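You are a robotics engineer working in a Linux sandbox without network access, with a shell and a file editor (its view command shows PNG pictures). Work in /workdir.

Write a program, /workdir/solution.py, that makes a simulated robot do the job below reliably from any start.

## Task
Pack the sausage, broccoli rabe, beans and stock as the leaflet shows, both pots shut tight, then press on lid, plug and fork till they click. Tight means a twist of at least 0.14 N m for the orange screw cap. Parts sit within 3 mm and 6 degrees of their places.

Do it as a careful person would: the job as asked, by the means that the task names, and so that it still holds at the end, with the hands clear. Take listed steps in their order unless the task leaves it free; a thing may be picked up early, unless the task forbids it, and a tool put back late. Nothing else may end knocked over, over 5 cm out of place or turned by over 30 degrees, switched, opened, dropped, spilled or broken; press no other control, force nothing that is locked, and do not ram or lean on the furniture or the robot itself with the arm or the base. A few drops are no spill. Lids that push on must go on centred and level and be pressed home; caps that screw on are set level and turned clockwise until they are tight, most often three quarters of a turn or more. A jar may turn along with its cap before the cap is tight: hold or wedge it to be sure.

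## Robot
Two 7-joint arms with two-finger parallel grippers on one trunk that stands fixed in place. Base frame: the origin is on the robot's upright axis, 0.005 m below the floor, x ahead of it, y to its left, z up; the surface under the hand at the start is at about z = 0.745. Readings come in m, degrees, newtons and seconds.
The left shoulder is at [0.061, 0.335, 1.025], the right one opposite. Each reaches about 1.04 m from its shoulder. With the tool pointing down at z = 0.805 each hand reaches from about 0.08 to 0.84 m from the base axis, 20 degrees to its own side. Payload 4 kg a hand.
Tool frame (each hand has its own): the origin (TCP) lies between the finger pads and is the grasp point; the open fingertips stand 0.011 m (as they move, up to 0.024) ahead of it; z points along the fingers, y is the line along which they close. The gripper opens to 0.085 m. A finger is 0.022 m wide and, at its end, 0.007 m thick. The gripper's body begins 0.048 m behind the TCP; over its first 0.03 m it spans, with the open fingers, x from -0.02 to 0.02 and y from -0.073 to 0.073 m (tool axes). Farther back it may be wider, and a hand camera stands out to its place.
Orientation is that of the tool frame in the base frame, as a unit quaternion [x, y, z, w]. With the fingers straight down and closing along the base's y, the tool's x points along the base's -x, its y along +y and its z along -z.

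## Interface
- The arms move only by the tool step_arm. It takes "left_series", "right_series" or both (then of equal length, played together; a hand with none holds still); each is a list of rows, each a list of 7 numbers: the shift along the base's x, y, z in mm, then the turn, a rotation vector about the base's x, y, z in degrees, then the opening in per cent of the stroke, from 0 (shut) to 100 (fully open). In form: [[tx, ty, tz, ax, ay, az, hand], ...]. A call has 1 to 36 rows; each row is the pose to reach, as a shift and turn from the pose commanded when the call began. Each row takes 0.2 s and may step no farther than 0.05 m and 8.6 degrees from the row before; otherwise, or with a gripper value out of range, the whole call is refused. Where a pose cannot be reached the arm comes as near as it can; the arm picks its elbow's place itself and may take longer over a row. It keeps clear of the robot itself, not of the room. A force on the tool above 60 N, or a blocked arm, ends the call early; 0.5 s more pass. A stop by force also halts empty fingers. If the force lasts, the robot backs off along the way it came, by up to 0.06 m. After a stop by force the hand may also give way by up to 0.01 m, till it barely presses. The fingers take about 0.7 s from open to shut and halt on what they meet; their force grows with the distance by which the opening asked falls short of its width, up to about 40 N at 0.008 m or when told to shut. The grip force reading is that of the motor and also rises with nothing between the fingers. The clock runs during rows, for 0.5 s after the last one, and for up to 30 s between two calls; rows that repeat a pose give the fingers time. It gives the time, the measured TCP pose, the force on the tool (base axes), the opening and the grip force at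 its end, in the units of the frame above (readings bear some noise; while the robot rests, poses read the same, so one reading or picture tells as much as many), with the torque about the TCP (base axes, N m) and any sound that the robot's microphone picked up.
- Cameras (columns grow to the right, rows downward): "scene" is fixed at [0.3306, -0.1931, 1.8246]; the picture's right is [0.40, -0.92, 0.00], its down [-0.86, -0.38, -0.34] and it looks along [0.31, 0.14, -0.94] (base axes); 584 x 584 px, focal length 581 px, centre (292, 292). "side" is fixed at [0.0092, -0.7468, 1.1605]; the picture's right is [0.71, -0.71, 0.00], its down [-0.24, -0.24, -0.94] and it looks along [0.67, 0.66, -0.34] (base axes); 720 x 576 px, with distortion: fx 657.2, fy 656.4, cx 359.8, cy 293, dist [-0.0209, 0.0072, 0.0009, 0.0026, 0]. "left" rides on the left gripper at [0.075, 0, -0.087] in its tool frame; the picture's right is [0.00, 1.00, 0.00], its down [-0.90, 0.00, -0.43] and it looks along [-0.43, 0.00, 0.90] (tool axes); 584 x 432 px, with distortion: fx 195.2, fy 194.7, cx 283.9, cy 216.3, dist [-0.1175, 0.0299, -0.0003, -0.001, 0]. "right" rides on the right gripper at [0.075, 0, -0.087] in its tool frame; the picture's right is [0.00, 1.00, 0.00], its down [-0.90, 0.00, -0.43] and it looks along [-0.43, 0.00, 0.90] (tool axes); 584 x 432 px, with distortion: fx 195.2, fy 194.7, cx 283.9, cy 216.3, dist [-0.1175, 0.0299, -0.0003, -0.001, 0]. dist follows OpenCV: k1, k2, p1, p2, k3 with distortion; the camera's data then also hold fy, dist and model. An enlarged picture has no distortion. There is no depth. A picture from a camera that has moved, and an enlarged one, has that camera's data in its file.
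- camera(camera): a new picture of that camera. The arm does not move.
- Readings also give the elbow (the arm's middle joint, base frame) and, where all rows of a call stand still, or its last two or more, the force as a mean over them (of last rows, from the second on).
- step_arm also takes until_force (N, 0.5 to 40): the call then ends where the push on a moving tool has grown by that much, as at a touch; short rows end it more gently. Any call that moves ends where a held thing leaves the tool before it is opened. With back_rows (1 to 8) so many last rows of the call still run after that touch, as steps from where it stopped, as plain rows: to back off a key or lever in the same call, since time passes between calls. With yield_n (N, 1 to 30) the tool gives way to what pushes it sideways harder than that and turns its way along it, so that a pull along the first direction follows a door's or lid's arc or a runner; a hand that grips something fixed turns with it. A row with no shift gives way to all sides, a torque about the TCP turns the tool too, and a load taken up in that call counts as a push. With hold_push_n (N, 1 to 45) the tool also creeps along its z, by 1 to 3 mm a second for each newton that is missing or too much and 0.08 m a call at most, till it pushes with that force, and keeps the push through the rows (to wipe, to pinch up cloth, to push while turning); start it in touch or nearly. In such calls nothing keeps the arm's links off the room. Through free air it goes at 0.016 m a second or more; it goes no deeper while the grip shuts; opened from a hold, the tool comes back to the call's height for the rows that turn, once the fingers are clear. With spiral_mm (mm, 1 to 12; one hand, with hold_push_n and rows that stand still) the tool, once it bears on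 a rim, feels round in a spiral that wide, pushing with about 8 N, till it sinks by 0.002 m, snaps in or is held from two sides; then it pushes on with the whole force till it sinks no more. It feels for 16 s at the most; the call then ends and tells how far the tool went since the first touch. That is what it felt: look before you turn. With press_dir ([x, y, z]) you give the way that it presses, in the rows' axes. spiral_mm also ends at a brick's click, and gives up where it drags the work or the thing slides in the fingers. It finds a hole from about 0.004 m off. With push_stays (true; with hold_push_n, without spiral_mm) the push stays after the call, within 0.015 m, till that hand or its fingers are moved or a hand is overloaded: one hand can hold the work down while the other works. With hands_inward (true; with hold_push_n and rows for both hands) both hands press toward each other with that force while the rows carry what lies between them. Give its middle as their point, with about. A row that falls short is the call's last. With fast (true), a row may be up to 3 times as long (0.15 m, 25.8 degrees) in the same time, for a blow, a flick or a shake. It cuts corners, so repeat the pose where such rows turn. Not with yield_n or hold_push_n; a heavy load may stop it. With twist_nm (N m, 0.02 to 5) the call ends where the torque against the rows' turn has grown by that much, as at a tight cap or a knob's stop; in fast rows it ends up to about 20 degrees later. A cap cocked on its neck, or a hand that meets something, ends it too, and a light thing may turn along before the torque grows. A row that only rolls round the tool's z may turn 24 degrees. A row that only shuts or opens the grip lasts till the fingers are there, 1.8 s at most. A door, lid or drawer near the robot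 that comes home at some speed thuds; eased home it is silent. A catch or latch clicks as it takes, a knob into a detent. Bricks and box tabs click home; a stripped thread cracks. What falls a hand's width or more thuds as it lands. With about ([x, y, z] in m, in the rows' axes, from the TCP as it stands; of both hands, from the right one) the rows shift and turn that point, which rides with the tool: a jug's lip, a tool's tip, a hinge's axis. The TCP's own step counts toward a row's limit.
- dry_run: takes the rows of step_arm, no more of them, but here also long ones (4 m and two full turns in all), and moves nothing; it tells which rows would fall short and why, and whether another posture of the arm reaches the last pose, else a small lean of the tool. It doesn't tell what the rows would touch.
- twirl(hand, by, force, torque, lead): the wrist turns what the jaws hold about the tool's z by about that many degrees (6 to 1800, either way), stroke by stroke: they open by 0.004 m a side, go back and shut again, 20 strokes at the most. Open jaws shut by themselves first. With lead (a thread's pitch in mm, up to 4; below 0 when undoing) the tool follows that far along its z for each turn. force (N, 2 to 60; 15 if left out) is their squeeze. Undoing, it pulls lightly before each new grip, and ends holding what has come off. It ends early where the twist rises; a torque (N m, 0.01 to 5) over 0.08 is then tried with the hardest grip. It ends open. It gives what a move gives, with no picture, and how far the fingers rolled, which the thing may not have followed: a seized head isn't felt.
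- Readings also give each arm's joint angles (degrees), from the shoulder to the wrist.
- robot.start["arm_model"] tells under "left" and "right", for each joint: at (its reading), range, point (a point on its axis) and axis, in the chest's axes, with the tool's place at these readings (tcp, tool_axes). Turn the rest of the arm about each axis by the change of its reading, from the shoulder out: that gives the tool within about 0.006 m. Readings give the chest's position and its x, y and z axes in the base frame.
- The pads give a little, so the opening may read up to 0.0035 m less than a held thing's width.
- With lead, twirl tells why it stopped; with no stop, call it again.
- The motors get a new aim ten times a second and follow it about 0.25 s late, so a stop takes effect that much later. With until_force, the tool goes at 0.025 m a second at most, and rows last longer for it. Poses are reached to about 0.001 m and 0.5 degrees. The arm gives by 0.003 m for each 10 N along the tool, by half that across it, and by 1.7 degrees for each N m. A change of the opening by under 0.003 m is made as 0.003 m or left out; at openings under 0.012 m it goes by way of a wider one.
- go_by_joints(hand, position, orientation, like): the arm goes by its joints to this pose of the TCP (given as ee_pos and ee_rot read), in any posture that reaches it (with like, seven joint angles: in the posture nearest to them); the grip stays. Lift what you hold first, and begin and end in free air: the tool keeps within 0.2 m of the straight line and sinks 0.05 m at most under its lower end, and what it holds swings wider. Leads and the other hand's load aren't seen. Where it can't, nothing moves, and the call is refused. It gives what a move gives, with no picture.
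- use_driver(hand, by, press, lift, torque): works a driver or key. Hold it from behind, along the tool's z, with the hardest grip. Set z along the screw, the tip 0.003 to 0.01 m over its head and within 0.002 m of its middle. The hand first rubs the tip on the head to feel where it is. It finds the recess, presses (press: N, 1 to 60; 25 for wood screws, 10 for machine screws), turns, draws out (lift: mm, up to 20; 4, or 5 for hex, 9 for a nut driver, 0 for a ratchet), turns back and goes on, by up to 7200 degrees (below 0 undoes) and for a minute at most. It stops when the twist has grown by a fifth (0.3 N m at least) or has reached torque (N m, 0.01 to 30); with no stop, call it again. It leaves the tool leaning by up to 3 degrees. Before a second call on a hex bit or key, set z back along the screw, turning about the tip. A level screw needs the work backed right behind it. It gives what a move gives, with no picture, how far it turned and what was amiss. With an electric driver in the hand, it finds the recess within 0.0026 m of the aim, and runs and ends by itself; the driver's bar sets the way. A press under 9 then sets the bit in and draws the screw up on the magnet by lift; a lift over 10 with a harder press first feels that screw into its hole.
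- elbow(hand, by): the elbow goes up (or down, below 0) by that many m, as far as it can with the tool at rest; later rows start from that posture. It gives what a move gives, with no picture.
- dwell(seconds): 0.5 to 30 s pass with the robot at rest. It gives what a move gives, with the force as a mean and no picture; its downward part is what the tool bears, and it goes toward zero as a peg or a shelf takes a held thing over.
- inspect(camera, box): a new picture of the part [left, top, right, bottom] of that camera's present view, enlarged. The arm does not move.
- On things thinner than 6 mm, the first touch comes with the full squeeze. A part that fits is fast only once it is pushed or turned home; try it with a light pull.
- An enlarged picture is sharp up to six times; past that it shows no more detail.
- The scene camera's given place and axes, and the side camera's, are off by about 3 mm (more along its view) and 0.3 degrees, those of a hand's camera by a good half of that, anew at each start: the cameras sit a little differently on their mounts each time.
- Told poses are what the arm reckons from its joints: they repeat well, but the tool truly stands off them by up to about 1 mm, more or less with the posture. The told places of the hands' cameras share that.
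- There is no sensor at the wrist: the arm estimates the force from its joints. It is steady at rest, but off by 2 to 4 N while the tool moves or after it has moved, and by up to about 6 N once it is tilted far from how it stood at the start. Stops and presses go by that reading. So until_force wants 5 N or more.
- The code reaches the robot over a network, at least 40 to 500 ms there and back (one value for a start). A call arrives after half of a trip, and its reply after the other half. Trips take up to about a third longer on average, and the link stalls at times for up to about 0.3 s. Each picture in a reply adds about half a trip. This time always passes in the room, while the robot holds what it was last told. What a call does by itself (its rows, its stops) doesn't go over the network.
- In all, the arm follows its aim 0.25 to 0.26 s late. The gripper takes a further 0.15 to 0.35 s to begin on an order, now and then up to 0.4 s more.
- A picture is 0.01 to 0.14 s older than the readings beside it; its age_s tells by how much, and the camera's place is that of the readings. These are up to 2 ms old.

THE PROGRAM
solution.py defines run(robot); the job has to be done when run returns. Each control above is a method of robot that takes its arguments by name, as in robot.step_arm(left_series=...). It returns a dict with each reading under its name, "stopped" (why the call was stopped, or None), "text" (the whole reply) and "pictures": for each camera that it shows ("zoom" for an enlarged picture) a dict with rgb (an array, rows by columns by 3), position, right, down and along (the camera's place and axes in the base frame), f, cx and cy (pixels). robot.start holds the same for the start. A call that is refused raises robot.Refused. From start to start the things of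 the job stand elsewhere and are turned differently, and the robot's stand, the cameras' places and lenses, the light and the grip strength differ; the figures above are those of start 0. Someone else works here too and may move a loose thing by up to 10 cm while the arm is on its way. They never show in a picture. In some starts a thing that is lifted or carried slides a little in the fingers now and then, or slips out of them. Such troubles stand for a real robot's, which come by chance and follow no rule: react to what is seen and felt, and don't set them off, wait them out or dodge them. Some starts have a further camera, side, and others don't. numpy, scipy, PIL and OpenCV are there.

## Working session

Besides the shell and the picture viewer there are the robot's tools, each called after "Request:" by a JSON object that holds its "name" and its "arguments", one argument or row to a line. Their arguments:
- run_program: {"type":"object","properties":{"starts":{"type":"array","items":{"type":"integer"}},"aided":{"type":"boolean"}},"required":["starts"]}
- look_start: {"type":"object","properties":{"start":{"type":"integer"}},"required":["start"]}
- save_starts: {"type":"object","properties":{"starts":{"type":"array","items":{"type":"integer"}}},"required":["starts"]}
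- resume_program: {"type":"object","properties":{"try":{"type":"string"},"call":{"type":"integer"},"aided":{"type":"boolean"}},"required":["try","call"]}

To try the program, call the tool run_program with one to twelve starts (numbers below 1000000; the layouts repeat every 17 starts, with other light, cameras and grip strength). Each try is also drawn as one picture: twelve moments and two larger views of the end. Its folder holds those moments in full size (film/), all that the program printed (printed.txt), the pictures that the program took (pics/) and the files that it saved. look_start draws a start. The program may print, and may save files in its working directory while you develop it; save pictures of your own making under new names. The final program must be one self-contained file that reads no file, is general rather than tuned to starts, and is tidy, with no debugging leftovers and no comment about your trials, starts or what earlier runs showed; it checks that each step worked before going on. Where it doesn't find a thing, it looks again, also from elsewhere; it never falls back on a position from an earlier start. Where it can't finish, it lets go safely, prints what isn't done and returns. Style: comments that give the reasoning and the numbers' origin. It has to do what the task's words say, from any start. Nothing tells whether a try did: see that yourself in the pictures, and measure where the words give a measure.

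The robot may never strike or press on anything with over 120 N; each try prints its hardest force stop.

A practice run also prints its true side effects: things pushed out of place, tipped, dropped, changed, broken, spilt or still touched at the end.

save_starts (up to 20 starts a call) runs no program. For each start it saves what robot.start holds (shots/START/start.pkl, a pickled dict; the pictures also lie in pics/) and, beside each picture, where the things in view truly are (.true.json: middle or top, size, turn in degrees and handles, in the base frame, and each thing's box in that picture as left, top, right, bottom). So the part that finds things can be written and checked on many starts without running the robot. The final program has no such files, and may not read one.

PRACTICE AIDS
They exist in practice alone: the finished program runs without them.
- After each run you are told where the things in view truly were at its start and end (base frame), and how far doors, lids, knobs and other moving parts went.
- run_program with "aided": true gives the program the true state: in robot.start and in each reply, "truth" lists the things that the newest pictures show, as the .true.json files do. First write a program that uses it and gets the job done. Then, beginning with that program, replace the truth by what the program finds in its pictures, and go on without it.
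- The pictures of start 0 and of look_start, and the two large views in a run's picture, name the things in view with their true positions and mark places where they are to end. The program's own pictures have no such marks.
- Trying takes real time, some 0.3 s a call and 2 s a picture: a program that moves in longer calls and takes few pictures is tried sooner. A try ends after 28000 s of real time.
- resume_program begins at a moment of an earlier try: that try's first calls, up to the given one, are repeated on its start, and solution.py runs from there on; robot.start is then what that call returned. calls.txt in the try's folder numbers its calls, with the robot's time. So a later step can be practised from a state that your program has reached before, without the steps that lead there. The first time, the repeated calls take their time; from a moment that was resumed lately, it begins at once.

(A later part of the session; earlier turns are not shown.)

```bash
cd /workdir/src; sed -n 208,282p 20_parts.py; cat 40_view.py 50_fit.py
```

```text
            [block((-51, 51), (-32, 32), (0, 5))]
            + [block((-51, 51), (y - 8, y + 8), (0, 20)) for y in (-20, 20)], 180, 0.4)
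FULL_RACK = Kind("rack", [Edge(TEAL, [apply(slot, DIVIDER.points) for slot in IN_RACK])],
                 RACK.solids, 180)
# The leaflet leans back by 30 degrees; its origin is at its foot, and steps stand in for it.
LEAFLET = Kind("leaflet",
               [Edge(PAPER, [apply(shift(z=3) @ turn(y=30), grid([0], (-210, 210), (0, 300)))])],
               [block((z * 0.577, 170), (-210, 210), (0, z + 20)) for z in range(0, 260, 20)],
               360, 2.0)
BOARD = Kind("board", [Edge(WOOD, [slab(104, 98, 3, 0, 12)])],
             [block((-104, 104), (-98, 98), (0, 12))], 180, 1.2)
RING = Kind("wooden ring", [Edge(WOOD, [rings((16, 0), (16, 10))])], [drum(16, (0, 12))])
FOOD = (SAUSAGE, BUNDLE)
# The colours of the things that a part may be mistaken for, where that is more than its own.
LOOKALIKES = {BUNDLE: (LEAF, GREEN), POT_LID: (LEAF, GREEN)}

# How parts lie once they have fallen over. The plug rests on its flange and its knob. Which end
# of a pot is the open one shows by the clear stretch beyond its filling.
FALLEN = {kind.upright: kind for kind in (
    DIVIDER.fallen(shift(0, 23, 2) @ turn(x=90), 180, (1, 1)),
    FORK.fallen(turn(y=-2.4) @ shift(0, 6.5, 10) @ turn(x=90), 360),
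    BUNDLE.fallen(shift(-14, 0, 19) @ turn(y=90), 360, (0, 0)),
    PLUG.fallen(shift(z=7.8) @ turn(y=99) @ shift(z=-11), 360),
    POT_LID.fallen(shift(-7.5, 0, 28.5) @ turn(y=90), 360),
    CAP.fallen(shift(-7.5, 0, 21) @ turn(y=90), 360),
    BEANS.fallen(shift(-15, 0, 24.7) @ turn(y=88), 360),
    STOCK.fallen(shift(-15, 0, 21) @ turn(y=91), 360))}
INVERTED = {kind: kind.fallen(shift(z=kind.height) @ turn(x=180), kind.period, kind.tips)
            for kind in (BUNDLE, BEANS, STOCK, POT_LID, CAP, FORK)}
# One hand can't turn these upright, so they are passed to the other.
PASSED = (FALLEN[DIVIDER], FALLEN[FORK], *INVERTED.values())


def postures(kind):
    """The kinds as which a part may be met with, as far as their outlines differ."""
    kind = kind.part
    return [kind, FALLEN[kind]] if kind in FALLEN else [kind]


@dataclass(frozen=True)
class Hold:
    """A way to hold a kind of part."""
    tip: float              # height of the fingertips over the part's foot
    width: float            # what the jaws read on it
    squeeze: float          # the opening asked for: 3 N for each mm under the width, few for food
    free: float             # the least opening that lets it go
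    shifts: tuple = (0,)    # where along the pads the part may be taken, the best first
    pitch: float = 45       # how far the hand may lean when it puts the part in its place
    drops: tuple = (0,)     # from how high it may be let go, where the fingers lack room
    aside: float = 0        # how far off the part's middle the jaws meet
    angle: float = 0        # the pads' turn from the part's length
    feel: float = 0         # how much deeper the fingers go if they meet no ground
    cost: float = 0


HOLDS = {
    DIVIDER: [Hold(tip, 3, 0, 12, (0, -25, 25), cost=cost) for tip, cost in ((26, 0), (36, 12))],
    # Right beside the board a sausage can only be taken at half its height.
    SAUSAGE: [Hold(tip, 24, 22, 29, (0, -12, 12, -24, 24), drops=(0, 3, 5, 7, 10, 14), cost=cost)
              for tip, cost in ((7, 0), (13, 12))],
    # Above the box's ribs a bundle is 35 to 38 mm wide. Jaws that barely reach it chatter on it.
    BUNDLE: [Hold(15, 37.5, 33.5, 42, drops=(0, 2, 4, 7))],
    BEANS: [Hold(24, 50, 46, 55, pitch=30)],
    STOCK: [Hold(33, 34, 29, 41, pitch=30)],
    POT_LID: [Hold(3, 57, 52, 61, pitch=30)],
    CAP: [Hold(3, 41.5, 35, 46, pitch=20)],
    LID: [Hold(15.5, 13, 0, 22), Hold(15.5, 79, 60, 85, angle=90, cost=8)],     # by its handle
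    PLUG: [Hold(9.5, 13, 0, 20)],
    FORK: [Hold(2.5, 13, 0, 20, (-20,))],       # there the fingers come down between the clips
    BOX: [Hold(38, 2, 0, 12, (18, -70, 90), 30, aside=y) for y in (-86.5, 86.5)],  # by a wall
    # What is to be passed on is held so that the other hand has room: the fork by its head.
    FALLEN[DIVIDER]: [Hold(3, 44, 30, 49, (-45, 45, -65, 65, -77, 77), 20, feel=9)],
    FALLEN[FORK]: [Hold(6, 2, 0, 16, (38,))],
    INVERTED[FORK]: [Hold(2.5, 21, 0, 28, (35,))],
    INVERTED[BUNDLE]: [Hold(10, 37.5, 35, 42)],
# ------------------------------------------------------------------------------------- cameras

def camera_pose(picture):
    pose = shift(*np.array(picture["position"], float) * 1000)
    pose[:3, :3] = np.array([picture["right"], picture["down"], picture["along"]], float).T
    return pose


def project(picture, pose, points):
    """Where points fall in a picture; those behind the lens land far outside it."""
    x, y, depth = apply(inv(pose), points).T
    x, y = x / np.maximum(depth, 1e-3), y / np.maximum(depth, 1e-3)
    if picture.get("dist") is not None:
        k1, k2, p1, p2, k3 = picture["dist"]
        r2 = np.minimum(x * x + y * y, 9.0)
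        radial = 1 + r2 * (k1 + r2 * (k2 + r2 * k3))
        x, y = (x * radial + 2 * p1 * x * y + p2 * (r2 + 2 * x * x),
                y * radial + 2 * p2 * x * y + p1 * (r2 + 2 * y * y))
    pixels = np.c_[x * picture["f"] + picture["cx"],
                   y * picture.get("fy", picture["f"]) + picture["cy"]]
    return np.clip(pixels - 0.5, -2e4, 2e4)


def sample(image, pixels):
    return cv2.remap(image, np.float32(pixels), None, cv2.INTER_LINEAR,
                     borderMode=cv2.BORDER_REPLICATE)


class View:
    """A picture with the place of its camera."""

    def __init__(self, camera, picture, pose, covers):
        self.camera, self.picture = camera, picture
        self.screens = []       # (pose, solids) that may stand between the camera and a part
        self.contrast = 1.0     # what is left of it where the picture is taken through the lid
        self.place(pose)
        self.rgb = cv2.GaussianBlur(np.asarray(picture["rgb"], np.float32), (0, 0), 0.8)
        self.size = np.array(self.rgb.shape[1::-1])
        self.covered = cv2.dilate(self.paint(covers), np.ones((5, 5), np.uint8))
        self.table = np.ones_like(self.covered)     # where things are sought

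    def place(self, pose):
        self.pose, self.eye = pose, pose[:3, 3]

    def pixels(self, points):
        return project(self.picture, self.pose, points)

    def colours(self, points):
        """The picture at a sheet of points."""
        return sample(self.rgb, self.pixels(points.reshape(-1, 3)).reshape(*points.shape[:2], 2))

    def tones(self, colours):
        """The three coordinates of a Colour, and how nearly the red is burnt out."""
        red, green, blue = np.moveaxis(np.log(colours + 8), -1, 0)     # 8 tames grain in the dark
        return np.concatenate([np.stack([red - green, blue - green, green], -1) - self.camera.cast,
                               np.clip((colours[..., :1] - 235) / 15, 0, 1)], -1)

    def paint(self, pieces):
        """A mask of the convex pieces."""
        mask = np.zeros(self.rgb.shape[:2], np.uint8)
        for piece in pieces:
            cv2.fillConvexPoly(mask, cv2.convexHull(np.int32(self.pixels(piece).round())), 1)
        return mask

    def under(self, mask, pixels):
        column, row = np.clip(pixels.round(), 0, self.size - 1).astype(int).T
        return mask[row, column] > 0

    def shows(self, pixels):
        inside = ((pixels > 2) & (pixels < self.size - 3)).all(1)
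        return inside & ~self.under(self.covered, pixels)

    def screened(self, points):
        rays = (self.eye - points) / norm(self.eye - points, axis=1, keepdims=True)
        steps = (points[:, None] + np.arange(4, 75, 4)[:, None] * rays[:, None]).reshape(-1, 3)
        hidden = np.zeros(len(steps), bool)
        for pose, solids in self.screens:
            hidden |= distance(apply(inv(pose), steps), solids) < 1
        return hidden.reshape(len(points), -1).any(1)

    def cover(self, kind, pose):
        """Leaves a thing out of all that is sought in this picture from now on, but not where
        other things may lie on it."""
        if kind not in (BOX, BOARD, RACK):
            self.covered |= cv2.dilate(np.uint8(figure(kind, pose, self.paint)[0]),
                                       np.ones((3, 3), np.uint8))

    def keep_to_table(self, level):
        """Leaves out what lies over 40 mm beyond the blue table top, such as other tables."""
        blue = np.uint8(BLUE.match(self.tones(cv2.blur(self.rgb, (5, 5)))) > 0.5)
        blue = cv2.morphologyEx(blue, cv2.MORPH_OPEN, np.ones((7, 7), np.uint8))
        _, labels, stats, _ = cv2.connectedComponentsWithStats(blue)
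        areas = np.r_[0, stats[1:, cv2.CC_STAT_AREA]]
        self.table = np.zeros_like(blue)
        if areas.any():
            hull = cv2.convexHull(cv2.findNonZero(np.uint8(areas[labels] > areas.max() / 20)))
            margin = 40 * self.picture["f"] / (self.eye[2] - level)
            cv2.polylines(cv2.fillConvexPoly(self.table, hull, 1), [hull], True, 1, int(2 * margin))


class Camera:
    """The scene camera, or the one on an arm's hand."""

    def __init__(self, robot, name, arm=None):
        self.robot, self.name, self.arm = robot, name, arm
        self.lens = robot.start["pictures"][name]
        self.mount = inv(self.carrier) @ camera_pose(self.lens)
        self.stood = self.carrier       # the carrier's pose at the last picture
        self.error = np.eye(4)          # takes the told place to the true one, in carrier axes
        self.cast = np.zeros(3)

    @property
    def carrier(self):
        return self.arm.pose if self.arm else np.eye(4)

    def look(self, points=None, margin=0.0):
        """A new picture; with points, one enlarged round them."""
        if points is None:
            picture = self.robot.camera(camera=self.name)["pictures"][self.name]
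        else:
            pose = self.carrier @ self.mount
            size = np.array(np.shape(self.lens["rgb"])[1::-1])
            pixels = np.clip(project(self.lens, pose, points), 0, size)
            border = 2 * margin * self.lens["f"] / norm(points.mean(0) - pose[:3, 3])
            share = np.clip(((np.ptp(pixels, axis=0) + border) / size).max(), 1 / 6, 1)
            corner = np.clip((pixels.min(0) + pixels.max(0) - share * size) / 2,
                             0, (1 - share) * size)
            box = [int(edge) for edge in (*corner, *(corner + share * size))]
            picture = self.robot.inspect(camera=self.name, box=box)["pictures"]["zoom"]
        # The picture is newer than the last reading, so it tells better where the hand rests.
        self.stood = camera_pose(picture) @ inv(self.mount)
        covers = hand_pieces(self.arm.gap) if self.arm else []
        return View(self, picture, self.stood @ self.error @ self.mount,
                    [apply(self.stood, piece) for piece in covers])

    def balance(self, view):
        """Takes this camera's colour cast and brightness from the table top, which is the bluest
        of the colours that fill much of a picture."""
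        pixels = cv2.blur(view.rgb, (5, 5))[view.covered == 0][::23]
        offs = view.tones(pixels)[:, :3] - [-0.12, 0.08, 0]

        def like(off):
            return offs[norm(offs[:, :2] - off[:2], axis=1) < 0.035]

        common = [off for off in offs[::29] if len(like(off)) > 0.04 * len(offs)]
        off = max(common or offs[:1], key=lambda off: off[1] - off[0])
        for _ in range(5):
            off = np.median(like(off), axis=0)
        self.cast = self.cast + off
# ----------------------------------------------------------------------------- fitting outlines

FLAT = (8, 8, 1.2, 0.05, 0.05, 8)       # doubt in the pose of a thing that stands on known ground
SURE = 0.55                             # the least share of an outline that a picture must bear out
CLEAR = 0.8                             # false fits reach up to 0.7, true ones mostly over 0.9
NO_FIT = (ValueError, cv2.error)        # what a fit ends in if it runs off to where nothing shows


def outline(view, pieces, spacing):
    """Points along the pieces' joint outline, with the way along it and the way out of it."""
    found = []
    for piece in pieces:
        local = apply(inv(view.pose), piece)
        flat = np.float32(local[:, :2] / np.maximum(local[:, 2:], 1))
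        corners = piece[cv2.convexHull(flat, returnPoints=False)[:, 0]]
        sides = np.roll(corners, -1, axis=0) - corners
        rays = (corners - view.eye) / norm(corners - view.eye, axis=1, keepdims=True)
        out = np.cross(sides, rays)
        lengths = norm(out, axis=1) + 1e-9          # as foreshortened in the picture
        marks = np.arange(spacing / 2, lengths.sum(), spacing)
        side = np.searchsorted(np.cumsum(lengths), marks)
        along, out = sides[side] / lengths[side, None], out[side] / lengths[side, None]
        points = corners[side] + along * (marks - np.cumsum(lengths)[side] + lengths[side])[:, None]
        others = view.paint([other for other in pieces if other is not piece])
        free = ~view.under(others, view.pixels(points + out))
        found.append(np.stack([points, along, out])[:, free])
    return np.concatenate(found, axis=1)


def trace(view, edge, pose, span, sharp):
    """Seeks the edge within a span to both sides of where the pose puts it: roughly by colour,
    or sharply by the steepest change. Gives points, their way out, offsets and their merit,
    which is below zero where the point is hidden."""
    pieces = [apply(pose, piece) for piece in edge.pieces]
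    spacing = np.clip(np.ptp(np.vstack(edge.pieces), axis=0).max() / 40, 0.6, 3)
    points, along, out = outline(view, pieces, spacing)
    offsets = np.arange(-16, 17) * span / 12
    sheet = points[:, None] + offsets[:, None] * out[:, None]
    colours = np.mean([view.colours(sheet + aside * spacing * along[:, None])
                       for aside in (-0.4, 0, 0.4)], axis=0)
    match = edge.colour.match(view.tones(colours))

    def sides(values, near, far):
        return [np.mean([values[:, 4 + way * k:29 + way * k] for k in range(near, far + 1)], axis=0)
                for way in (-1, 1)]

    inner, outer = sides(match, 1, 4)
    merit = outer - inner if edge.sort == "window" else inner - outer
    bright = colours.mean(2)
    level = bright.mean(1, keepdims=True) + 20
    if edge.sort == "line":
        merit = (bright[:, 4:29] - np.maximum(*sides(bright, 4, 4))) / level * 25
    elif edge.sort == "rim":
        merit = np.subtract(*sides(bright, 1, 3)) / level * 8 / view.contrast
    elif sharp and edge.sort != "patch":
        change = norm(np.subtract(*sides(colours, 1, 3)), axis=2) / level
        coloured = 0.5 if edge.sort in FAINT else np.clip(merit.max(1, keepdims=True), 0, 1)
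        merit = change * (2 + 4 * coloured)
    weighed = merit * (1 - 0.4 * (offsets[4:29] / span) ** 2)
    top = weighed.argmax(1)
    peak = np.maximum(merit - 0.7 * merit[np.arange(len(top)), top, None], 0) * (
        np.abs(np.arange(25) - top[:, None]) < 4) + 1e-9
    shown = (view.shows(view.pixels(points)) & view.shows(view.pixels(points + 1.5 * out))
             & ~view.screened(points))
    return (points, out, peak @ offsets[4:29] / peak.sum(1),
            np.where(shown, np.clip(weighed.max(1), 0, 1), -1))


def fit(views, kind, pose, doubt, span=8):
    """Moves a pose till the thing's outline lies on the pictures' edges. Doubt is how far the
    pose may be off, along and about its length, its width and the vertical; it settles what the
    pictures leave open, mainly depth. Also gives the share of the outline in view that the
    pictures bear out."""
    guess = pose
    axes = np.kron(np.eye(2), turn(z=heading(pose[:3, 1]) - 90)[:3, :3])
    stiffness = axes / np.square(doubt) @ axes.T
    finest = max(1.5, 2 * min(norm(pose[:3, 3] - view.eye) / view.picture["f"] for view in views))
    stages = [(wide, False) for wide in (32, 32, 16, 16, 8, 8, 4) if wide <= span]
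    for span, sharp in stages + [(finest + 1, True), (finest, True), (finest, True)]:
        traces = [trace(view, edge, pose, span, sharp) for view in views for edge in kind.edges
                  if (sharp or edge.sort not in FAINT) and edge.faces(apply(inv(pose), view.eye))]
        points, out, offset, merit = map(np.concatenate, zip(*traces))
        slopes = np.c_[out, np.radians(np.cross(points - pose[:3, 3], out))]
        step = np.zeros(6)
        # The few points on the ends of a thin thing count as a fifth of its outline.
        rarity = (out @ inv(out.T @ out / len(out) + 0.005 * np.eye(3)) * out).sum(1)
        votes = np.maximum(rarity / 5, 1)
        # Neighbouring points err alike, so the whole outline counts as some 20 measurements.
        for scatter in np.geomspace(span, max(span / 6, 1.5 * kind.rough), 4):
            weight = np.maximum(merit, 0) ** 2 * 20 * votes / len(votes) * (1.5 / scatter) ** 2 / (
                1 + ((offset - slopes @ step) / scatter) ** 2) ** 2
            step = np.linalg.solve(slopes.T * weight @ slopes + stiffness,
                                   slopes.T * weight @ offset + stiffness @ between(pose, guess))
        pose = moved(pose, step)
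    borne = (merit > 0.3) & (np.abs(offset - slopes @ step) < finest / 4 + 1.5 * kind.rough)
    return pose, votes @ borne / max(votes @ (merit >= 0), 0.2 * len(votes))


def surest(fits):
    """The first fit that is borne out beyond doubt, else the best."""
    best = None
    for result in fits:
        best = max(best or result, result, key=lambda result: result[1])
        if best[1] > 0.9:
            break
    return best


def hunt(view, kind, pose, doubt):
    """Fits from the pose and then from all round it, as one fit may catch on a nearby edge."""
    starts = [(pose, 4)] + [(shift(*aside) @ pose, span) for span in (16, 8) for aside in [
        (0, 0, 0), *rings((9, 0), count=6)]]
    return surest(fit([view], kind, start, doubt, span) for start, span in starts)


def figure(kind, pose, paint):
    """Masks of where the thing shows its colour, and of a band round that where it should not.
    The band is widest at the ends, so that a piece of something longer is no match."""
    middle = kind.points.mean(0)
    body, *inner = kind.edges
    inside = paint([apply(pose, piece) for piece in body.pieces])
    for edge in inner:
        if edge.sort == "window":
            inside &= 1 - paint([apply(pose, piece) for piece in edge.pieces])
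    size = np.ptp(kind.points[:, :2], axis=0)
    growth = np.r_[1 + np.clip(0.35 * size, 12, 40) / size, 1]
    return inside > 0, paint([apply(pose, middle + (piece - middle) * growth)
                              for piece in body.pieces]) > inside


def likeness(view, kind, pose):
    """How well the colours bear the pose out, from 0 to 1."""
    means = []
    for mask in figure(kind, pose, view.paint):
        match = kind.edges[0].colour.match(view.tones(view.rgb[mask & (view.covered == 0)]))
        means.append(match.sum() / max(len(match), 0.4 * mask.sum(), 1))
    return means[0] - means[1]


def credible(views, kind, pose, support, least):
    """A sharp outline makes up for a poor match of colour, as of a sausage on sunny wood."""
    like = np.mean([likeness(view, kind, pose) for view in views])
    return support > least and like > (0.02 if support > CLEAR else 0.2)


def facing(view, kind, pose, doubt, span):
    """Fits a thing, each way round if its colour leaves that in doubt. A mark that would be
    hidden counts half."""
    def clarity(result):
        merit = np.concatenate([trace(view, edge, result[0], 2.0, True)[3]
                                for edge in kind.marks or kind.edges
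                                if edge.faces(apply(inv(result[0]), view.eye))])
        return np.where(merit < 0, 0.5, merit).mean() + (not kind.marks) * result[1]

    ways = (2 if kind.part in (BOX, LID, FORK, BOARD) else
            8 if kind.period and kind.upright and not kind.upright.period else 1)
    return max((fit([view], kind, pose @ turn(z=kind.period * way / ways), doubt, span)
                for way in range(ways)), key=clarity)


def close_up(view, middle, radius):
    """The tones on a sheet that faces the camera, four to the mm, with each one's offset from the
    middle in the sheet's axes, and those axes."""
    axes = turn(*lean(view.eye - middle))
    xs, ys = np.meshgrid(*[np.arange(-radius, radius, 0.25)] * 2)
    offsets = np.stack([xs, ys, 0 * xs], -1)
    colours = cv2.GaussianBlur(view.colours(middle + apply(axes, offsets)), (0, 0), 1.5)
    return view.tones(colours), offsets, axes


def bundle_axis(views, middle):
    """A bundle's axis, pointing up. Its outline is too round to tell it, but its stems, which are
    its strongest green, are wound round the axis. Good to some 5 degrees."""
    tangents, weights = [np.eye(3)[:2]], [[1e-6] * 2]
    for view in views:
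        tones, offsets, axes = close_up(view, middle, 21)
        on = (norm(offsets, axis=2) < 17.5) & (LEAF.match(tones) > 0.5)
        if on.any():
            dy, dx = (slope[on] for slope in np.gradient(tones[..., 2]))
            x, y, _ = 0.93 * offsets[on].T      # its surface is nearer than the sheet
            along = np.cross(np.c_[x, y, np.sqrt(19 ** 2 - x * x - y * y)], np.c_[dx, dy, 0 * dx])
            strength = norm(tones[on, :2], axis=1)
            weight = np.clip(strength / np.percentile(strength, 95) - 0.4, 0, 1) ** 2
            weight *= np.hypot(dx, dy)
            tangents.append(apply(axes, along / (norm(along, axis=1, keepdims=True) + 1e-9)))
            weights.append(weight / (weight.sum() + 1e-9))
    tangents, weights, axis = np.vstack(tangents), np.concatenate(weights), np.zeros(3)
    for _ in range(6):
        agreeing = weights / (1 + (tangents @ axis / 0.2) ** 2)
        axis = np.linalg.eigh(tangents.T * agreeing @ tangents)[1][:, 0]
    return axis if axis[2] > 0 else -axis


def bundle_posture(views, thing):
    """A bundle's kind and pose. On its side it rests with its florets lower than its foot.
    From a lean of 12 degrees it rights itself, so only what is more counts."""
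    middle = apply(thing.pose, [0, 0, thing.kind.height / 2])
    axis = bundle_axis(views, middle)
    slope = norm(lean(axis))
    if slope > 66:
        return FALLEN[BUNDLE], shift(*middle) @ turn(z=heading(-axis)) @ shift(z=-19)
    return BUNDLE, (shift(*middle) @ turn(*lean(axis) * (1 - 12 / max(slope, 12)))
                    @ shift(z=-BUNDLE.height / 2))


def upside_down(views, pose):
    """Whether a bundle shows its smooth foot, where the tones change by 0.03 a mm against 0.1 or
    more among the florets."""
    tops = [close_up(view, apply(pose, [0, 0, 26]), 6.5)[0] for view in views]
    return np.median([np.hypot(*np.gradient(norm(top[..., :2], axis=2), 0.25))
                      for top in tops]) < 0.055


def candidates(view, kind, middle, radius, count, angles=None):
    """Rough poses where the thing may stand within a radius of the middle, the best first.
    The picture is laid flat at the thing's own height and matched with its figure at each turn."""
    size = np.ptp(kind.points[:, :2], axis=0).max()
    cell = max(2.0, size / 70)
    height = middle[2] + kind.points[:, 2].mean()
    half = int(0.8 * size / cell) + 8
    steps = np.arange(-radius - half * cell, radius + half * cell, cell)
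    xs, ys = np.meshgrid(middle[0] + steps, middle[1] + steps)
    sheet = np.stack([xs, ys, np.full_like(xs, height)], -1)
    pixels = view.pixels(sheet.reshape(-1, 3))
    shown = view.shows(pixels).reshape(xs.shape)
    match = np.where(shown, kind.edges[0].colour.match(view.tones(view.colours(sheet))), 0.25)

    def paint(pieces):
        mask = np.zeros((2 * half + 1,) * 2, np.uint8)
        for piece in pieces:
            rays = piece - view.eye
            flat = (view.eye + rays * (height - view.eye[2]) / rays[:, 2:] - middle)[:, :2]
            cv2.fillConvexPoly(mask, cv2.convexHull(np.int32((flat / cell + half).round())), 1)
        return mask

    best, turns = np.zeros(xs.shape), np.zeros(xs.shape)
    for angle in angles or range(0, kind.period or 1, 6):
        inside, band = figure(kind, shift(*middle) @ turn(z=angle), paint)
        pattern = inside / inside.sum() - band / max(band.sum(), 1)
        score = cv2.filter2D(np.float32(match), -1, np.float32(pattern))
        turns[score > best] = angle
        best = np.maximum(best, score)
    best *= view.under(view.table, pixels).reshape(xs.shape)
    best *= np.hypot(xs - middle[0], ys - middle[1]) < radius
    poses = []
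    while len(poses) < count and best.max() > 0.12:
        peak = np.unravel_index(best.argmax(), best.shape)
        poses.append(shift(xs[peak], ys[peak], middle[2]) @ turn(z=turns[peak]))
        best[distance(apply(inv(poses[-1]), sheet.reshape(-1, 3)) * [1, 1, 0], kind.solids[:2])
             .reshape(xs.shape) < 15] = 0
    return poses


def sightings(view, kind, pose, level):
    """Rough poses of a thing near this one, on the table or at some height in the box."""
    return [levelled(pose)] + [rough for rise in (0, 18, 36, RIM) for rough in
                               candidates(view, kind, np.r_[pose[:2, 3], level + rise], 55, 1)]


def toppled(views, thing, level):
    """(kind, pose, support) for a thing that may lie on its side, or lean on something."""
    for kind in postures(thing.kind):
        middle = shift(z=kind.height / 2)
        doubt = np.r_[20, 20, 20, np.maximum(np.multiply(kind.tips, 20), 0.05), 30]
        doubt[3] += 10 * (kind is DIVIDER)
        leans = [(0, 0, 0)] + [apply(turn(z=side), [0, slope, 0])
                               for slope in (25, 50) * any(kind.tips)
                               for side in range(0, 360, 90 if all(kind.tips) else 180)]
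        for rough in sightings(views[-1], kind, thing.pose, level):
            flat = facing(views[-1], kind, rough, FLAT, 8)[0] @ middle
            for angles in leans:
                yield kind, *fit(views, kind, flat @ turn(*angles) @ inv(middle), doubt, 16)


def tumbled(views, thing, level):
    """The same for a squat round thing, whose axis may point anywhere. Its middle is found
    first; a fit then draws the axis in from up to 15 degrees off."""
    part = thing.kind.part
    centre = shift(z=min(part.height / 2, 15))      # of what is coloured
    flats = sorted((fit(views, part, rough, (20, 20, 20, 0.05, 0.05, 0.05), 16)[0]
                    for rough in sightings(views[-1], part, thing.pose, level)),
                   key=lambda pose: -sum(likeness(view, part, pose) for view in views))
    for flat in flats[:1] + [pose for pose in flats if norm(between(pose, flats[0])) > 12][:1]:
        for slope in range(0, 181, 20):
            kind = part if slope < 50 else INVERTED[part] if (
                slope > 130 and part in INVERTED) else FALLEN[part]
            rest = kind.rest if kind.upright else np.eye(4)
            for side in np.arange(0, 360, 360 / max(int(15 * np.sin(np.radians(slope))), 1)):
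                guess = flat @ centre @ turn(z=side) @ turn(y=slope) @ inv(rest @ centre)
                yield kind, *fit(views, replace(kind, edges=kind.whole or kind.edges), guess,
                                 (10, 10, 10, 0.05 if kind.period else 20, 20, 20))


def seek(view, kinds, middle, radius, count=1, angles=None, least=0.25, closer=None):
    """The likeliest so many things of these kinds, on the level of the middle. Closer gives an
    enlarged picture of a candidate, in which to judge it."""
    most = count + (7 if closer else 3)
    roughs = itertools.zip_longest(*[
        [(kind, pose) for pose in candidates(view, kind, np.asarray(middle), radius, most, angles)]
        for kind in kinds])
    rated = []

    def best(least):
        things = []
        for score, thing in sorted(rated, key=lambda pair: -pair[0]):
            if score > least and all(apart(thing.pose, other.pose) > 25 for other in things):
                things.append(thing)
        return things[:count]

    for rivals in roughs:
        for kind, rough in filter(None, rivals):
            close, size = closer(kind, rough) if closer else view, np.ptp(kind.points)
            pose, support = facing(close, kind, rough, (20, 20, 0.5, 0.01, 0.01, 20),
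                                   8 if size < 150 else 16 if size < 300 else 32)
            rated.append((likeness(close, kind, pose) * (0.5 + support) - 0.1 * bool(kind.upright),
                          Thing(kind, pose)))
        if len(best(0.8)) == count:     # nothing but the thing sought scores over 0.6
            break
    return best(least)
```

```bash
cd /workdir/src; sed -n 1,280p 60_bench.py
```

```text
# ------------------------------------------------------------------------- the bench, and plans

@dataclass
class Grip:
    hold: Hold
    pose: np.ndarray        # the tool's, in the part's axes
    cost: float = 0


@dataclass
class Plan:
    """A grip, and the poses in which the part is taken and left. These are turned so that the
    grip suits them, which makes no odds to a part that is round or alike at both ends."""
    cost: float
    arm: Arm
    grip: Grip
    take: np.ndarray
    leave: np.ndarray
    goal: np.ndarray        # where the part is to end, whichever way round
    then: "Plan" = None     # how the other hand goes on, if it takes the part over


@lru_cache(maxsize=None)
def grips(kind, placing):
    """The ways to hold a kind of part, the best first. The hand leans only about the line along
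    which the jaws close, so that the pads stay flat on the part; it then pivots on the pads' lower
    corner. With the camera underneath it can't lean as far."""
    found = []
    for hold, pitch in itertools.product(HOLDS[kind], (0, -10, 10, -20, 20, -30, 30, -45, 45, -60)):
        corner = np.sign(pitch) * PAD_HALF
        hand = (shift(corner * (1 - abs(pitch) / 65), 0, hold.tip) @ turn(y=pitch) @ DOWN
                @ shift(-corner, 0, -tip_ahead(hold.width)))
        if abs(pitch) <= hold.pitch or not placing:
            found += [Grip(hold, shift(along, hold.aside) @ turn(z=hold.angle + end) @ hand,
                           hold.cost + abs(pitch) / 5 + 2 * ((rank + 1) // 2))
                      for rank, along in enumerate(hold.shifts)
                      for end in range(0, kind.period or 1, 180)]
    return sorted(found, key=lambda grip: grip.cost)


@lru_cache(maxsize=None)
def symmetries(kind, leaving):
    """Costs and turns that leave a part as it was. A sausage may also be rolled a little, and a
    bundle stood on the edge of its foot, from where it falls flat."""
    rolls = [(0, np.eye(4))]
    if kind is SAUSAGE:
        rolls += [(abs(roll) / 4, shift(z=12.5) @ turn(x=roll) @ shift(z=-12.5))
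                  for roll in (-7, 7, -14, 14)]
    if kind is BUNDLE and leaving:
        rolls += [(5, shift(z=2.7) @ turn(x=roll)) for roll in (-8, 8)]
    costs, turns = zip(*[(cost, turn(z=angle) @ roll) for cost, roll in rolls
                         for angle in range(0, 360, kind.period or 15)])
    return np.array(costs), np.array(turns)


def nearest(arms, pose):
    return min(arms, key=lambda arm: arm.polar(pose)[1])


class Bench:
    """What is known of the table and the things on it."""

    def __init__(self):
        self.level = 740.0      # the table top, until a hand camera has measured it
        self.things = []        # all that is not packed, the box too
        self.packed = []        # places that are filled
        self.ghosts = []        # what the scene camera showed and a close look did not
        self.upset = False      # whether anything may have fallen or been moved by now
        self.handled = set()    # the kinds of part that have been in the fingers
        self.overview = None    # the last scene picture with the arms out of the way
        self.backdrop = None    # the first one, less all that was found in it

    def all(self, kind):
        return [thing for thing in self.things if kind in (thing.kind, thing.kind.upright)]

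    @property
    def box(self):
        return self.all(BOX)[0]

    @property
    def top(self):
        """What a carried part has to pass over."""
        return self.level + max([RIM] + [place.pose[2, 3] + place.kind.height
                                         for place in self.packed])

    def wanted(self, kind):
        return sum(place.kind is kind and place not in self.packed for place in PLACES)

    def box_sign(self):
        """What shows where the box stands, and its pose on the box."""
        if not self.wanted(LID):
            return LID, shift(z=LID_TOP - 12.7)
        return BOX if self.wanted(DIVIDER) else DIVIDED_BOX, np.eye(4)

    def in_box(self, thing):
        x, y, _ = apply(inv(self.box.pose), thing.pose[:3, 3])
        return thing.kind is not BOX and abs(x) < 126 and abs(y) < 88

    def move_box(self, pose):
        """Takes in the box's new pose; what lies in it or on it has gone along."""
        change = pose @ inv(self.box.pose)
        for thing in [self.box, *filter(self.in_box, self.things)]:
            thing.pose = change @ thing.pose

    def add(self, thing, eye):
        """Takes in a thing seen from afar. If it stands on something, it is nearer along the line
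        of sight than it seemed."""
        if thing.kind in HOLDS and thing.kind not in (LID, DIVIDER):
            ground, sight = self.ground_round(thing), eye - thing.pose[:3, 3]
            rise = max(np.median(ground), ground.mean()) - self.level
            thing.pose = shift(*sight * rise / sight[2]) @ thing.pose
        thing.odd = self.upset or bool(thing.kind.upright)
        self.things.append(thing)

    def lose(self, thing, how):
        """Forgets where a thing is, and gives the setback to raise."""
        self.things.remove(thing)
        if not thing.examined:
            self.ghosts.append(thing)
        return Miss(f"the {thing.kind.name} {how}")

    def proof(self, kind):
        """The score that a sighting needs: more for each one that a close look has refuted."""
        return min(0.25 + 0.1 * sum(ghost.kind.part is kind.part for ghost in self.ghosts), 0.52)

    def haunted(self, thing):
        """Whether a sighting is of something else: a close look has twice failed to find such a
        thing there, or it is taken for a part that was carried off but has lain there all along."""
        misses = sum(ghost.kind is thing.kind and apart(ghost.pose, thing.pose) < 15
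                     for ghost in self.ghosts)
        return misses > 1 or (thing.kind.part in self.handled
                              and likeness(self.backdrop, thing.kind, thing.pose) > 0.25)

    def misfit(self, thing, place):
        """How far a part is from a place, as a share of the task's 3 mm and 6 degrees. A sausage
        may roll 2.3 mm to a rail whatever is done, so that counts for less."""
        off = between(place.pose, inv(self.box.pose) @ thing.pose @ min(
            symmetries(thing.kind, False)[1][:360 // (thing.kind.period or 15)],
            key=lambda spin: -(thing.pose @ spin)[:3, 0] @ (self.box.pose @ place.pose)[:3, 0]))
        off *= [1, 0.7, 1, 0, 1, 1] if thing.kind is SAUSAGE else [1] * 5 + [thing.kind.period > 0]
        return max(norm(off[:2]) / 3, norm(off[3:]) / 6, (off[2] - place.proud) / 3,
                   90 / 6 * bool(thing.kind.upright))

    def others(self, but):
        contents = [Thing(place.kind, self.box.pose @ place.pose) for place in self.packed]
        return [thing for thing in self.things + contents if thing is not but]

    def mask(self, view):
        """Leaves all that is known out of a picture, but for what is under the box lid: something
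        may lie over that."""
        for thing in self.others(None):
            if thing in self.things or self.wanted(LID):
                view.cover(thing.kind, thing.pose)
        return view

    def clearance(self, points, others):
        """The least distance from the points to the other things, up to 30 mm."""
        least = 30.0
        for thing in others:
            local = apply(inv(thing.pose), points)
            low, high = thing.kind.bounds
            near = local[((local > low - least) & (local < high + least)).all(1)]
            if len(near):
                least = min(least, distance(near, thing.kind.solids).min())
                if least < -1:
                    break
        return least

    def ground(self, points, but):
        """The level of what lies under each point."""
        levels = np.full(len(points), self.level)
        for other in self.others(but):
            if other.kind in (BOARD, LID, BOX, RACK):
                base = other.kind.solids[0]
                over = distance(apply(inv(other.pose), points) * [1, 1, 0] + [0, 0, 1], [base]) < 0
                levels[over] = np.maximum(levels[over], other.pose[2, 3] + base[2] + base[5])
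        return levels

    def ground_round(self, thing):
        return self.ground(apply(thing.pose, thing.kind.shell * 1.1), thing)

    def bears(self, thing, kind, pose):
        """Whether a thing could rest so: flat on its ground, or else on or against something."""
        shell, slack = apply(pose, kind.shell), 5 + 4 * kind.rough
        height = min(shell[:, 2] - self.ground(apply(pose, kind.shell * 0.7), thing))
        return tilt(pose) < 60 and height > -slack and (
            height < slack and tilt(pose) < 12 or self.clearance(shell, self.others(thing)) < slack)

    def screens(self, kind):
        """What may hide a thing's outline from a hand camera."""
        if kind is DIVIDED_BOX:     # the food
            return [(self.box.pose, [block((-122, 122), (-85, 85), (0, 40))])]
        if kind in (BOX, LID, VENT_RING):
            return []
        return [(self.box.pose, WALLS)] + [
            (thing.pose, thing.kind.solids) for thing in self.others(None)
            if thing.kind is RACK or thing.kind is DIVIDER and thing not in self.things]

    def settle(self, views, thing, support):
        """Puts a thing exactly flat on known ground if it was measured as about so, or has
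        nothing to lean on, and the pictures bear that out."""
        kind, pose = thing.kind, thing.pose
        foot, sight = apply(pose, kind.shell[kind.shell[:, 2] == 0]), views[0].eye - pose[:3, 3]
        grounds = np.unique(self.ground_round(thing))
        props = [other for other in self.others(thing) if other.kind is not BOARD]
        alone = len(grounds) == 1 and self.clearance(foot, props) > 5 and tilt(pose) < 12
        if kind is DIVIDER or np.ptp(foot[:, 2]) > 8 / len(views) and not alone:
            return False
        for ground in grounds:
            if abs(max(pose[2, 3], grounds[0]) - ground) < 4 + 3 * kind.rough:
                flat = shift(*sight * (ground - pose[2, 3]) / sight[2]) @ levelled(pose)
                flat, borne = fit(views, kind, flat, FLAT, 4)
                if borne > support - 0.1 - kind.rough / 2:
                    thing.pose = flat
                    return True
        return False

    def recognise(self, views, thing):
        """Finds how a thing lies, in pictures from two sides. Where they leave it open, the
        plainer way counts; that a part has fallen over untouched takes better proof."""
        was, part, found = thing.kind, thing.kind.part, []
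        for view, other in itertools.product(views, self.others(thing)):
            if other.kind.edges[0].colour in LOOKALIKES.get(part, [part.edges[0].colour]):
                view.cover(other.kind, other.pose)
        fits, caution = (toppled, 0.1) if part.period or part is BUNDLE else (tumbled, 0.01)
        for kind, pose, support in fits(views, thing, self.level):
            least = 0.62 if kind.upright and part not in self.handled else 0.38
            if credible(views, kind, pose, support, least) and self.bears(thing, kind, pose):
                odds = (support + np.mean([likeness(view, kind, pose) for view in views])
                        - caution * (tilt(pose) / 20 + bool(kind.upright)))
                found.append((odds, support, kind, pose))
        if not found:
            raise self.lose(thing, "is not where it was seen")
        _, support, kind, pose = max(found, key=lambda result: result[0])
        thing.kind, thing.pose, thing.odd, thing.examined = kind, pose, False, True
        if part is BUNDLE:
            thing.kind, thing.pose = bundle_posture(views, thing)
        if any(thing.kind.tips) or tilt(thing.pose) < 0.5:
            self.settle(views, thing, support)
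        if (thing.kind is FORK and was is INVERTED[FORK]
                or thing.kind is BUNDLE and upside_down(views, thing.pose)):
            thing.kind = INVERTED[thing.kind]

    def room(self, tool, gap, others):
        """The hand's clearance. The table may come close, as its height is well known."""
        points = apply(tool, hand_points(round(gap)))
        return -99 if points[:, 2].min() < self.level + 0.7 else self.clearance(points, others)

    def stance(self, arm, kind, grip, pose, others, leaving, spare):
        """(cost, stance) of the best way to have the part at a pose in this grip, or None.
        To take a part the jaws want more room, as its spot is less sure than its place."""
        hold, best = grip.hold, None
        gap = min(hold.free + (0 if leaving else 2), STROKE)
        sweeps = (0, -CAP_START / 2, -CAP_START) if leaving and kind is CAP else (0,)
        others = [other for other in others
                  if apart(other.pose, pose) < 170 + norm(other.kind.bounds[1][:2])]
        if not kind.period and tilt(pose) > 3:      # of a tipped one, start with its y level
            pose = pose @ turn(z=heading(pose[2, :2]))
        if kind is FALLEN[DIVIDER] and abs(pose[2, 1]) < 0.6:
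            # Up to that slope, level jaws get it by its edges, at the height of the lower one.
            pose = shift(z=-23 * abs(pose[2, 1])) @ pose @ turn(x=-heading(pose[2, [2, 1]]))
            pose[2, 3] += max(self.level - apply(pose, kind.shell)[:, 2].min(), 0)
        costs, turns = symmetries(kind, leaving)
        if kind.upright and tilt(pose @ kind.rest) < 1:     # it is being stood up
            costs, turns = symmetries(kind.upright, False)
            turns = kind.rest @ turns @ inv(kind.rest)
        tools = np.array([pose @ turns @ turn(z=sweep) @ grip.pose for sweep in sweeps])
        costs = (costs + np.abs(arm.twist(tools[0])) / 60
                 + np.maximum(norm(arm.wrist(tools[0]), axis=1) - 600, 0) / 60)
        if apart(arm.aim, pose) < 60:       # a hand that is there already should not swing round
            cos = (np.einsum("nij,ij->n", tools[0][:, :3, :3], arm.aim[:3, :3]) - 1) / 2
            costs = costs + np.minimum(np.degrees(np.arccos(np.clip(cos, -1, 1))) / 10, 4)
        for index in sorted(np.flatnonzero(arm.reaches(tools, HOVER, spare).all(0)),
                            key=costs.item):
            for drop in hold.drops if leaving else (0,):
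                cost = costs[index] + drop / 2
                if best and cost >= best[0]:
                    break
                room = min(self.room(shift(z=drop) @ tool, gap, others) for tool in tools[:, index])
                cost += max((2 if leaving else 7) - room, 0)
```

```bash
cd /workdir/src; sed -n 281,530p 60_bench.py
```

```text
                if room > 0.3 and (not best or cost < best[0]) and self.room(
                        tools[0, index], hold.width, [] if leaving else others) > -0.5:
                    best = cost, shift(z=drop) @ pose @ turns[index]
        return best

    def plan(self, arms, thing, goal, placing, spare=6.0):
        """The best plan to bring a thing to a pose in one grip, or None."""
        others, best = self.others(thing), None
        for grip, arm in itertools.product(grips(thing.kind, placing), arms):
            if best and grip.cost >= best.cost:
                break
            take = self.stance(arm, thing.kind, grip, thing.pose, others, False, spare)
            leave = take and self.stance(arm, thing.kind, grip, goal, others, True, spare / 2)
            if leave and (not best or grip.cost + take[0] + leave[0] < best.cost):
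                best = Plan(grip.cost + take[0] + leave[0], arm, grip, take[1], leave[1], goal)
        return best

    def bare(self, kind, pose):
        """Whether the scene picture shows table, board or a known part all round a thing's foot."""
        view = self.overview
        foot = apply(pose, kind.shell[::4] * (1 + 8 / kind.bounds[1] * [1, 1, 0]))
        tones = view.tones(view.colours(foot[None]))[0]
        ground = np.maximum(WOOD.match(tones) * (foot[:, 2] > self.level + 6), BLUE.match(tones))
        return ((ground > 0.3) | view.under(view.covered, view.pixels(foot))).mean() > 0.95

    def spots(self, thing, kind):
        """(clearance, pose) for the free spots to set a thing down, on the table or the board."""
        if kind is LID:       # too large for those, but it lies well across the open box
            return [(30, self.box.pose @ shift(z=RIM) @ turn(z=angle))
                    for angle in (-45, 45, -90, 90, -135, 135)]
        if kind is DIVIDER:   # it stands nowhere but in its rack
            return [(30, rack.pose @ slot) for rack in self.all(RACK) for slot in IN_RACK
                    if all(apart(rack.pose @ slot, other.pose) > 15
                           for other in self.all(DIVIDER) if other is not thing)]
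        others, found = self.others(thing), []
        for x, y, angle in grid(range(250, 800, 25), range(-550, 551, 25),
                                range(0, min(kind.period, 180) or 1, 45)):
            pose = shift(x, y, self.level) @ turn(z=angle + heading(thing.pose[:3, 0]))
            boards = [board for board in self.all(BOARD) if (np.abs(apply(
                inv(board.pose) @ pose, kind.shell)) < BOARD.bounds[1] - 8)[:, :2].all()]
            pose = shift(z=BOARD.height * len(boards)) @ pose
            room = self.bare(kind, pose) and self.clearance(
                apply(pose, kind.shell), [other for other in others if other not in boards])
            if room > 10:
                found += [(room, pose @ turn(z=end)) for end in range(0, kind.period or 1, 180)]
        return found

    def refuge(self, arm, thing, grip):
        """Where a held thing can be put down: where it was taken, else on the nearest free spot.
        A divider would fall over anywhere but in its rack."""
        spots = sorted((spot for _, spot in self.spots(thing, thing.kind)),
                       key=lambda spot: apart(spot, thing.pose))
        ways = (self.stance(arm, thing.kind, grip, pose, self.others(thing), True, 0)
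                for pose in [thing.pose] * (thing.kind is not DIVIDER) + spots[:60])
        return next(filter(None, ways), (0, thing.pose))[1]

    def relay(self, arms, thing, goal):
        """A plan that brings a thing to a free spot from which it can go on to its goal: for
        the other hand to take it, or for a new grip. A fallen part is stood up there, the hand
        leaning one way to take it and the other to leave it; failing that, it is laid down so
        that it can be. The lid may have to be turned round by stages. A good spot is at half an
        arm's length, with room round it, and well in from the table's edge."""
        def awkward(spot):
            (room, pose), view = spot, self.overview
            inside = view.under(view.table, view.pixels(apply(pose, rings((200, 0))))).mean()
            return max(abs(nearest(arms, end).polar(pose)[1] - 500)
                       for end in (thing.pose, goal)) - 8 * room - 600 * inside

        def by_way_of(kind, onward):
            spots = [pose for _, pose in sorted(self.spots(thing, kind), key=awkward)]
            plans = []
            for spot in spots[:12] + spots[12::len(spots) // 80 * 2 + 1]:
                then = onward(Thing(kind, spot))
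                first = then and self.plan(
                    arms, thing, spot if kind is thing.kind else spot @ inv(thing.kind.rest), False)
                if first:
                    first.cost += then.cost + 6
                    plans.append(first)
                    if len(plans) == 4:
                        break
            return min(plans, key=lambda plan: plan.cost, default=None)

        rest, kind = self.without(thing), thing.kind
        if kind in PASSED:
            return by_way_of(kind, lambda part: rest.plan_hand_over(arms, part, goal))
        plan = by_way_of(kind.part, lambda part: rest.plan(arms, part, goal, True, 12))
        if not plan and kind.upright:
            return by_way_of(kind, lambda part: rest.plan(arms, part, part.pose @ inv(kind.rest),
                                                          False, 25))
        if not plan and kind is LID:
            return next(filter(None, (self.plan(arms, thing, spot, False)
                                      for _, spot in self.spots(thing, LID))), None)
        return plan

    def plan_hand_over(self, arms, thing, goal):
        """A plan to hold a fallen part out to the other hand, which brings it to its goal. Each
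        hand leans to its side by half the turn that the part needs. They meet in front of the
        box, where the table is under them; the more they lean, the higher, for the forearms."""
        def ways(arm, kind, pose, leaving):
            found = ((grip, self.stance(arm, kind, grip, pose, others, leaving, 3))
                     for grip in grips(kind, True))
            return [Plan(grip.cost + way[0], arm, grip, way[1], way[1], goal) for grip, way
                    in itertools.islice(((grip, way) for grip, way in found if way), 6)]

        def room_between(*tools):
            one, other = (apply(tool, hand_points(round(plan.grip.hold.free + 8))[::3])
                          for tool, plan in zip(tools, (first, then)))
            return KDTree(one).query(other, distance_upper_bound=20)[0].min()

        part, others, plans = thing.kind.upright, self.others(thing), []
        (x, y), half = self.box.pose[:2, 3], tilt(thing.kind.rest) / 2
        meeting = shift(min(x - 170, 520), np.clip(y, -120, 120), self.level + 60 + 2 * half)
        for giver, taker in (arms, arms[::-1]):
            firsts = ways(giver, thing.kind, thing.pose, False)
            for first, then, end in itertools.product(
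                    firsts, firsts and ways(taker, part, goal, True), (0, 180)):
                askew = inv(first.take) @ thing.pose        # how it leans between the jaws
                slope = lean(askew[:3, 2])
                offer = meeting @ turn(x=-half * giver.outward) @ turn(z=end) @ turn(*-slope / 2)
                held = offer @ shift(*askew[:3, 3]) @ turn(*slope) @ thing.kind.rest
                tool = offer @ first.grip.pose
                if held[2, 2] < -0.1:       # on its side it looks alike either way up
                    held = held @ shift(z=part.height) @ turn(x=180)
                for spin in range(0, 360, part.period or 90) if tool[0, 0] > 0 else ():
                    take = held @ turn(z=spin)
                    if giver.reaches(tool) and taker.reaches(take @ then.grip.pose, 0, 15):
                        room = min(room_between(tool, take @ then.grip.pose), 20)
                        cost = (first.cost + then.cost + 20 - room
                                + abs(taker.twist(take @ then.grip.pose)) / 30)
                        if room > 4:
                            plans.append(replace(first, cost=cost, leave=offer,
                                                 then=replace(then, take=take)))
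        return min(plans, key=lambda plan: plan.cost, default=None)

    def way_out(self, arms, thing, arm, tool):
        """The shortest shift along its ground, with the tool on top of it, after which a thing
        that is hemmed in can be taken; else the one that gives it most room. What may roll goes
        lengthwise only. The rack is light enough to be pushed ahead a little, if it has to be."""
        def after(way):
            return [Thing(RACK, shift(*way * pushed) @ other.pose) if other.kind is RACK else other
                    for other in self.others(thing)]

        kind, shell = thing.kind, apply(shift(z=2) @ thing.pose, thing.kind.shell)
        rolls = kind is SAUSAGE or kind.period and kind.upright and not kind.upright.period
        tight, ways = min(self.clearance(shell, self.others(thing)), 1) - 1.5, []
        for (far, pushed), side in itertools.product(
                ((15, 0), (30, 0), (50, 0), (15, 1), (30, 1), (STRAY, 1), (75, 0), (110, 0)),
                range(0, 360, 180 if rolls else 30)):
            way = apply(turn(z=heading(thing.pose[:3, 0]) + side), [far, 0, 0])
            end = shift(*way * 0.9) @ thing.pose
            flat = shift(z=self.level - end[2, 3]) @ levelled(end)
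            if self.clearance(apply(flat, kind.shell), after(way)) > 0:     # it comes off its prop
                end = flat
            if (arm.reaches(shift(*way) @ tool)
                    and (self.in_box(thing) or far <= STRAY or self.bare(kind, end))
                    and not any(pushed and apart(shift(*way) @ rack.pose, rack.home) > STRAY + 4
                                for rack in self.all(RACK))
                    and all(self.clearance(shell + part, after(part)) > tight
                            and self.room(shift(*part) @ tool, 0, after(part)) > -1
                            for part in np.linspace(way, way / 4, 4))):
                if any(self.stance(hand, kind, grip, end, after(way), False, 10)
                       for grip in grips(kind, True) for hand in arms):
                    return way
                ways.append((self.clearance(shell + way + [0, 0, 20], after(way)) - far / 10, way))
        return max(ways, key=lambda pair: pair[0], default=(0, None))[1]

    def choose(self, arms, places):
        """The next move toward filling one of these places: a thing, a plan, and the place,
        which is None if the thing only goes to a free spot for now. A part that lies astray in
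        the box goes first, as it is in the others' way."""
        pairs = [(thing, place) for place in places for thing in self.all(place.kind)]
        moves = []
        for thing, place in [pair for pair in pairs if self.in_box(pair[0])] or pairs:
            goal = self.box.pose @ place.pose
            plan = (self.plan_hand_over(arms, thing, goal) if thing.kind in PASSED else
                    None if thing.kind.upright else self.plan(arms, thing, goal, True))
            cost = plan.cost if plan else 1000
            if self.in_box(thing) or thing.kind is DIVIDER:     # one isn't carried over the other
                cost += apart(thing.pose, goal if self.in_box(thing) else self.box.pose) / 2
            moves.append((cost, thing, plan, place))
        _, thing, plan, place = min(moves, key=lambda move: move[0])
        # A bundle that leans can't be taken squarely enough, so it first goes on the flat.
        if plan and thing.kind is BUNDLE and tilt(thing.pose) > 0.5:
            plan.cost += 100
        if not plan or plan.cost > (100 if plan.then or self.in_box(thing) else 12):
            relay = self.relay(arms, thing, self.box.pose @ place.pose)
            if relay and (not plan or relay.cost < plan.cost):
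                return thing, relay, None
        return thing, plan, place

    def plan_slide(self, arms, goal):
        """A plan to slide the box to a pose; its contents go along."""
        kind, on_box = self.box_sign()
        kind = LID if kind is LID else BOX
        take, leave = self.box.pose @ on_box, goal @ on_box
        others = [thing for thing in self.others(self.box) if thing.kind is not kind]
        plans = [Plan(grip.cost + abs(arm.twist(take @ grip.pose)) / 60,
                      arm, grip, take, leave, goal)
                 for grip, arm in itertools.product(grips(kind, True), arms)
                 if arm.reaches(np.array([take, leave]) @ grip.pose, HOVER, 4).all()
                 and self.room(take @ grip.pose, min(grip.hold.free + 8, STROKE), others) > 2]
        return min(plans, key=lambda plan: plan.cost, default=None)

    def without(self, thing):
        bench = copy.copy(self)
        bench.things = [other for other in self.things if other is not thing]
        return bench

    def effort(self, arms, box):
        """What the remaining work in and right beside the box would cost, were it to stand there.
        What can't be got at counts 100."""
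        def cost_of(part, others, leaving):
            return next((grip.cost + way[0] for grip in grips(part.kind, True)
                         for arm in arms if (way := self.stance(
                             arm, part.kind, grip, part.pose, others, leaving, 5))), 100)

        others = [*self.all(LEAFLET), Thing(BOX, box),
                  *(Thing(place.kind, box @ place.pose) for place in self.packed)]
        total = sum(cost_of(part, others + self.all(BOARD), False) for part in self.things
                    if (part.examined or part.kind in (DIVIDER, SAUSAGE, FORK))
                    and not self.in_box(part)
                    and self.clearance(apply(part.pose, part.kind.shell), others) < 25)
        for place in PLACES:
            if place not in self.packed:
                others.append(Thing(place.kind, box @ place.pose))
                total += cost_of(others[-1], others[:-1], True)
        return total

    def handier(self, arms):
        """A pose nearer the robot to which the box can slide so that more of its places come
        within reach, or None. Short slides are preferred: they need not be undone."""
        box = self.box
        best = (self.effort(arms, box.pose) - 50, None)
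        if best[0] < 50:
            return None
        others = [thing for thing in self.things if thing is not box]
        for far, side, angle in grid((25, 42, 70, 100), (0, -30, 30, -60, 60, -135, 135, 180),
                                     (0, -10, 10, -22, 22)):
            way = np.r_[apply(turn(z=heading(-box.pose[:2, 3]) + side), [far, 0, 0]), 0, 0, angle]
            pose = moved(box.pose, way)
            if all(self.clearance(apply(moved(box.pose, way * part), BOX.shell), others) > 7 * part
                   for part in (1, 0.65, 0.3)) and self.plan_slide(arms, pose):
                cost = self.effort(arms, pose) + abs(angle) / 3 + 25 * (far > STRAY)
                best = min(best, (cost, pose), key=lambda pair: pair[0])
        return best[1]
```

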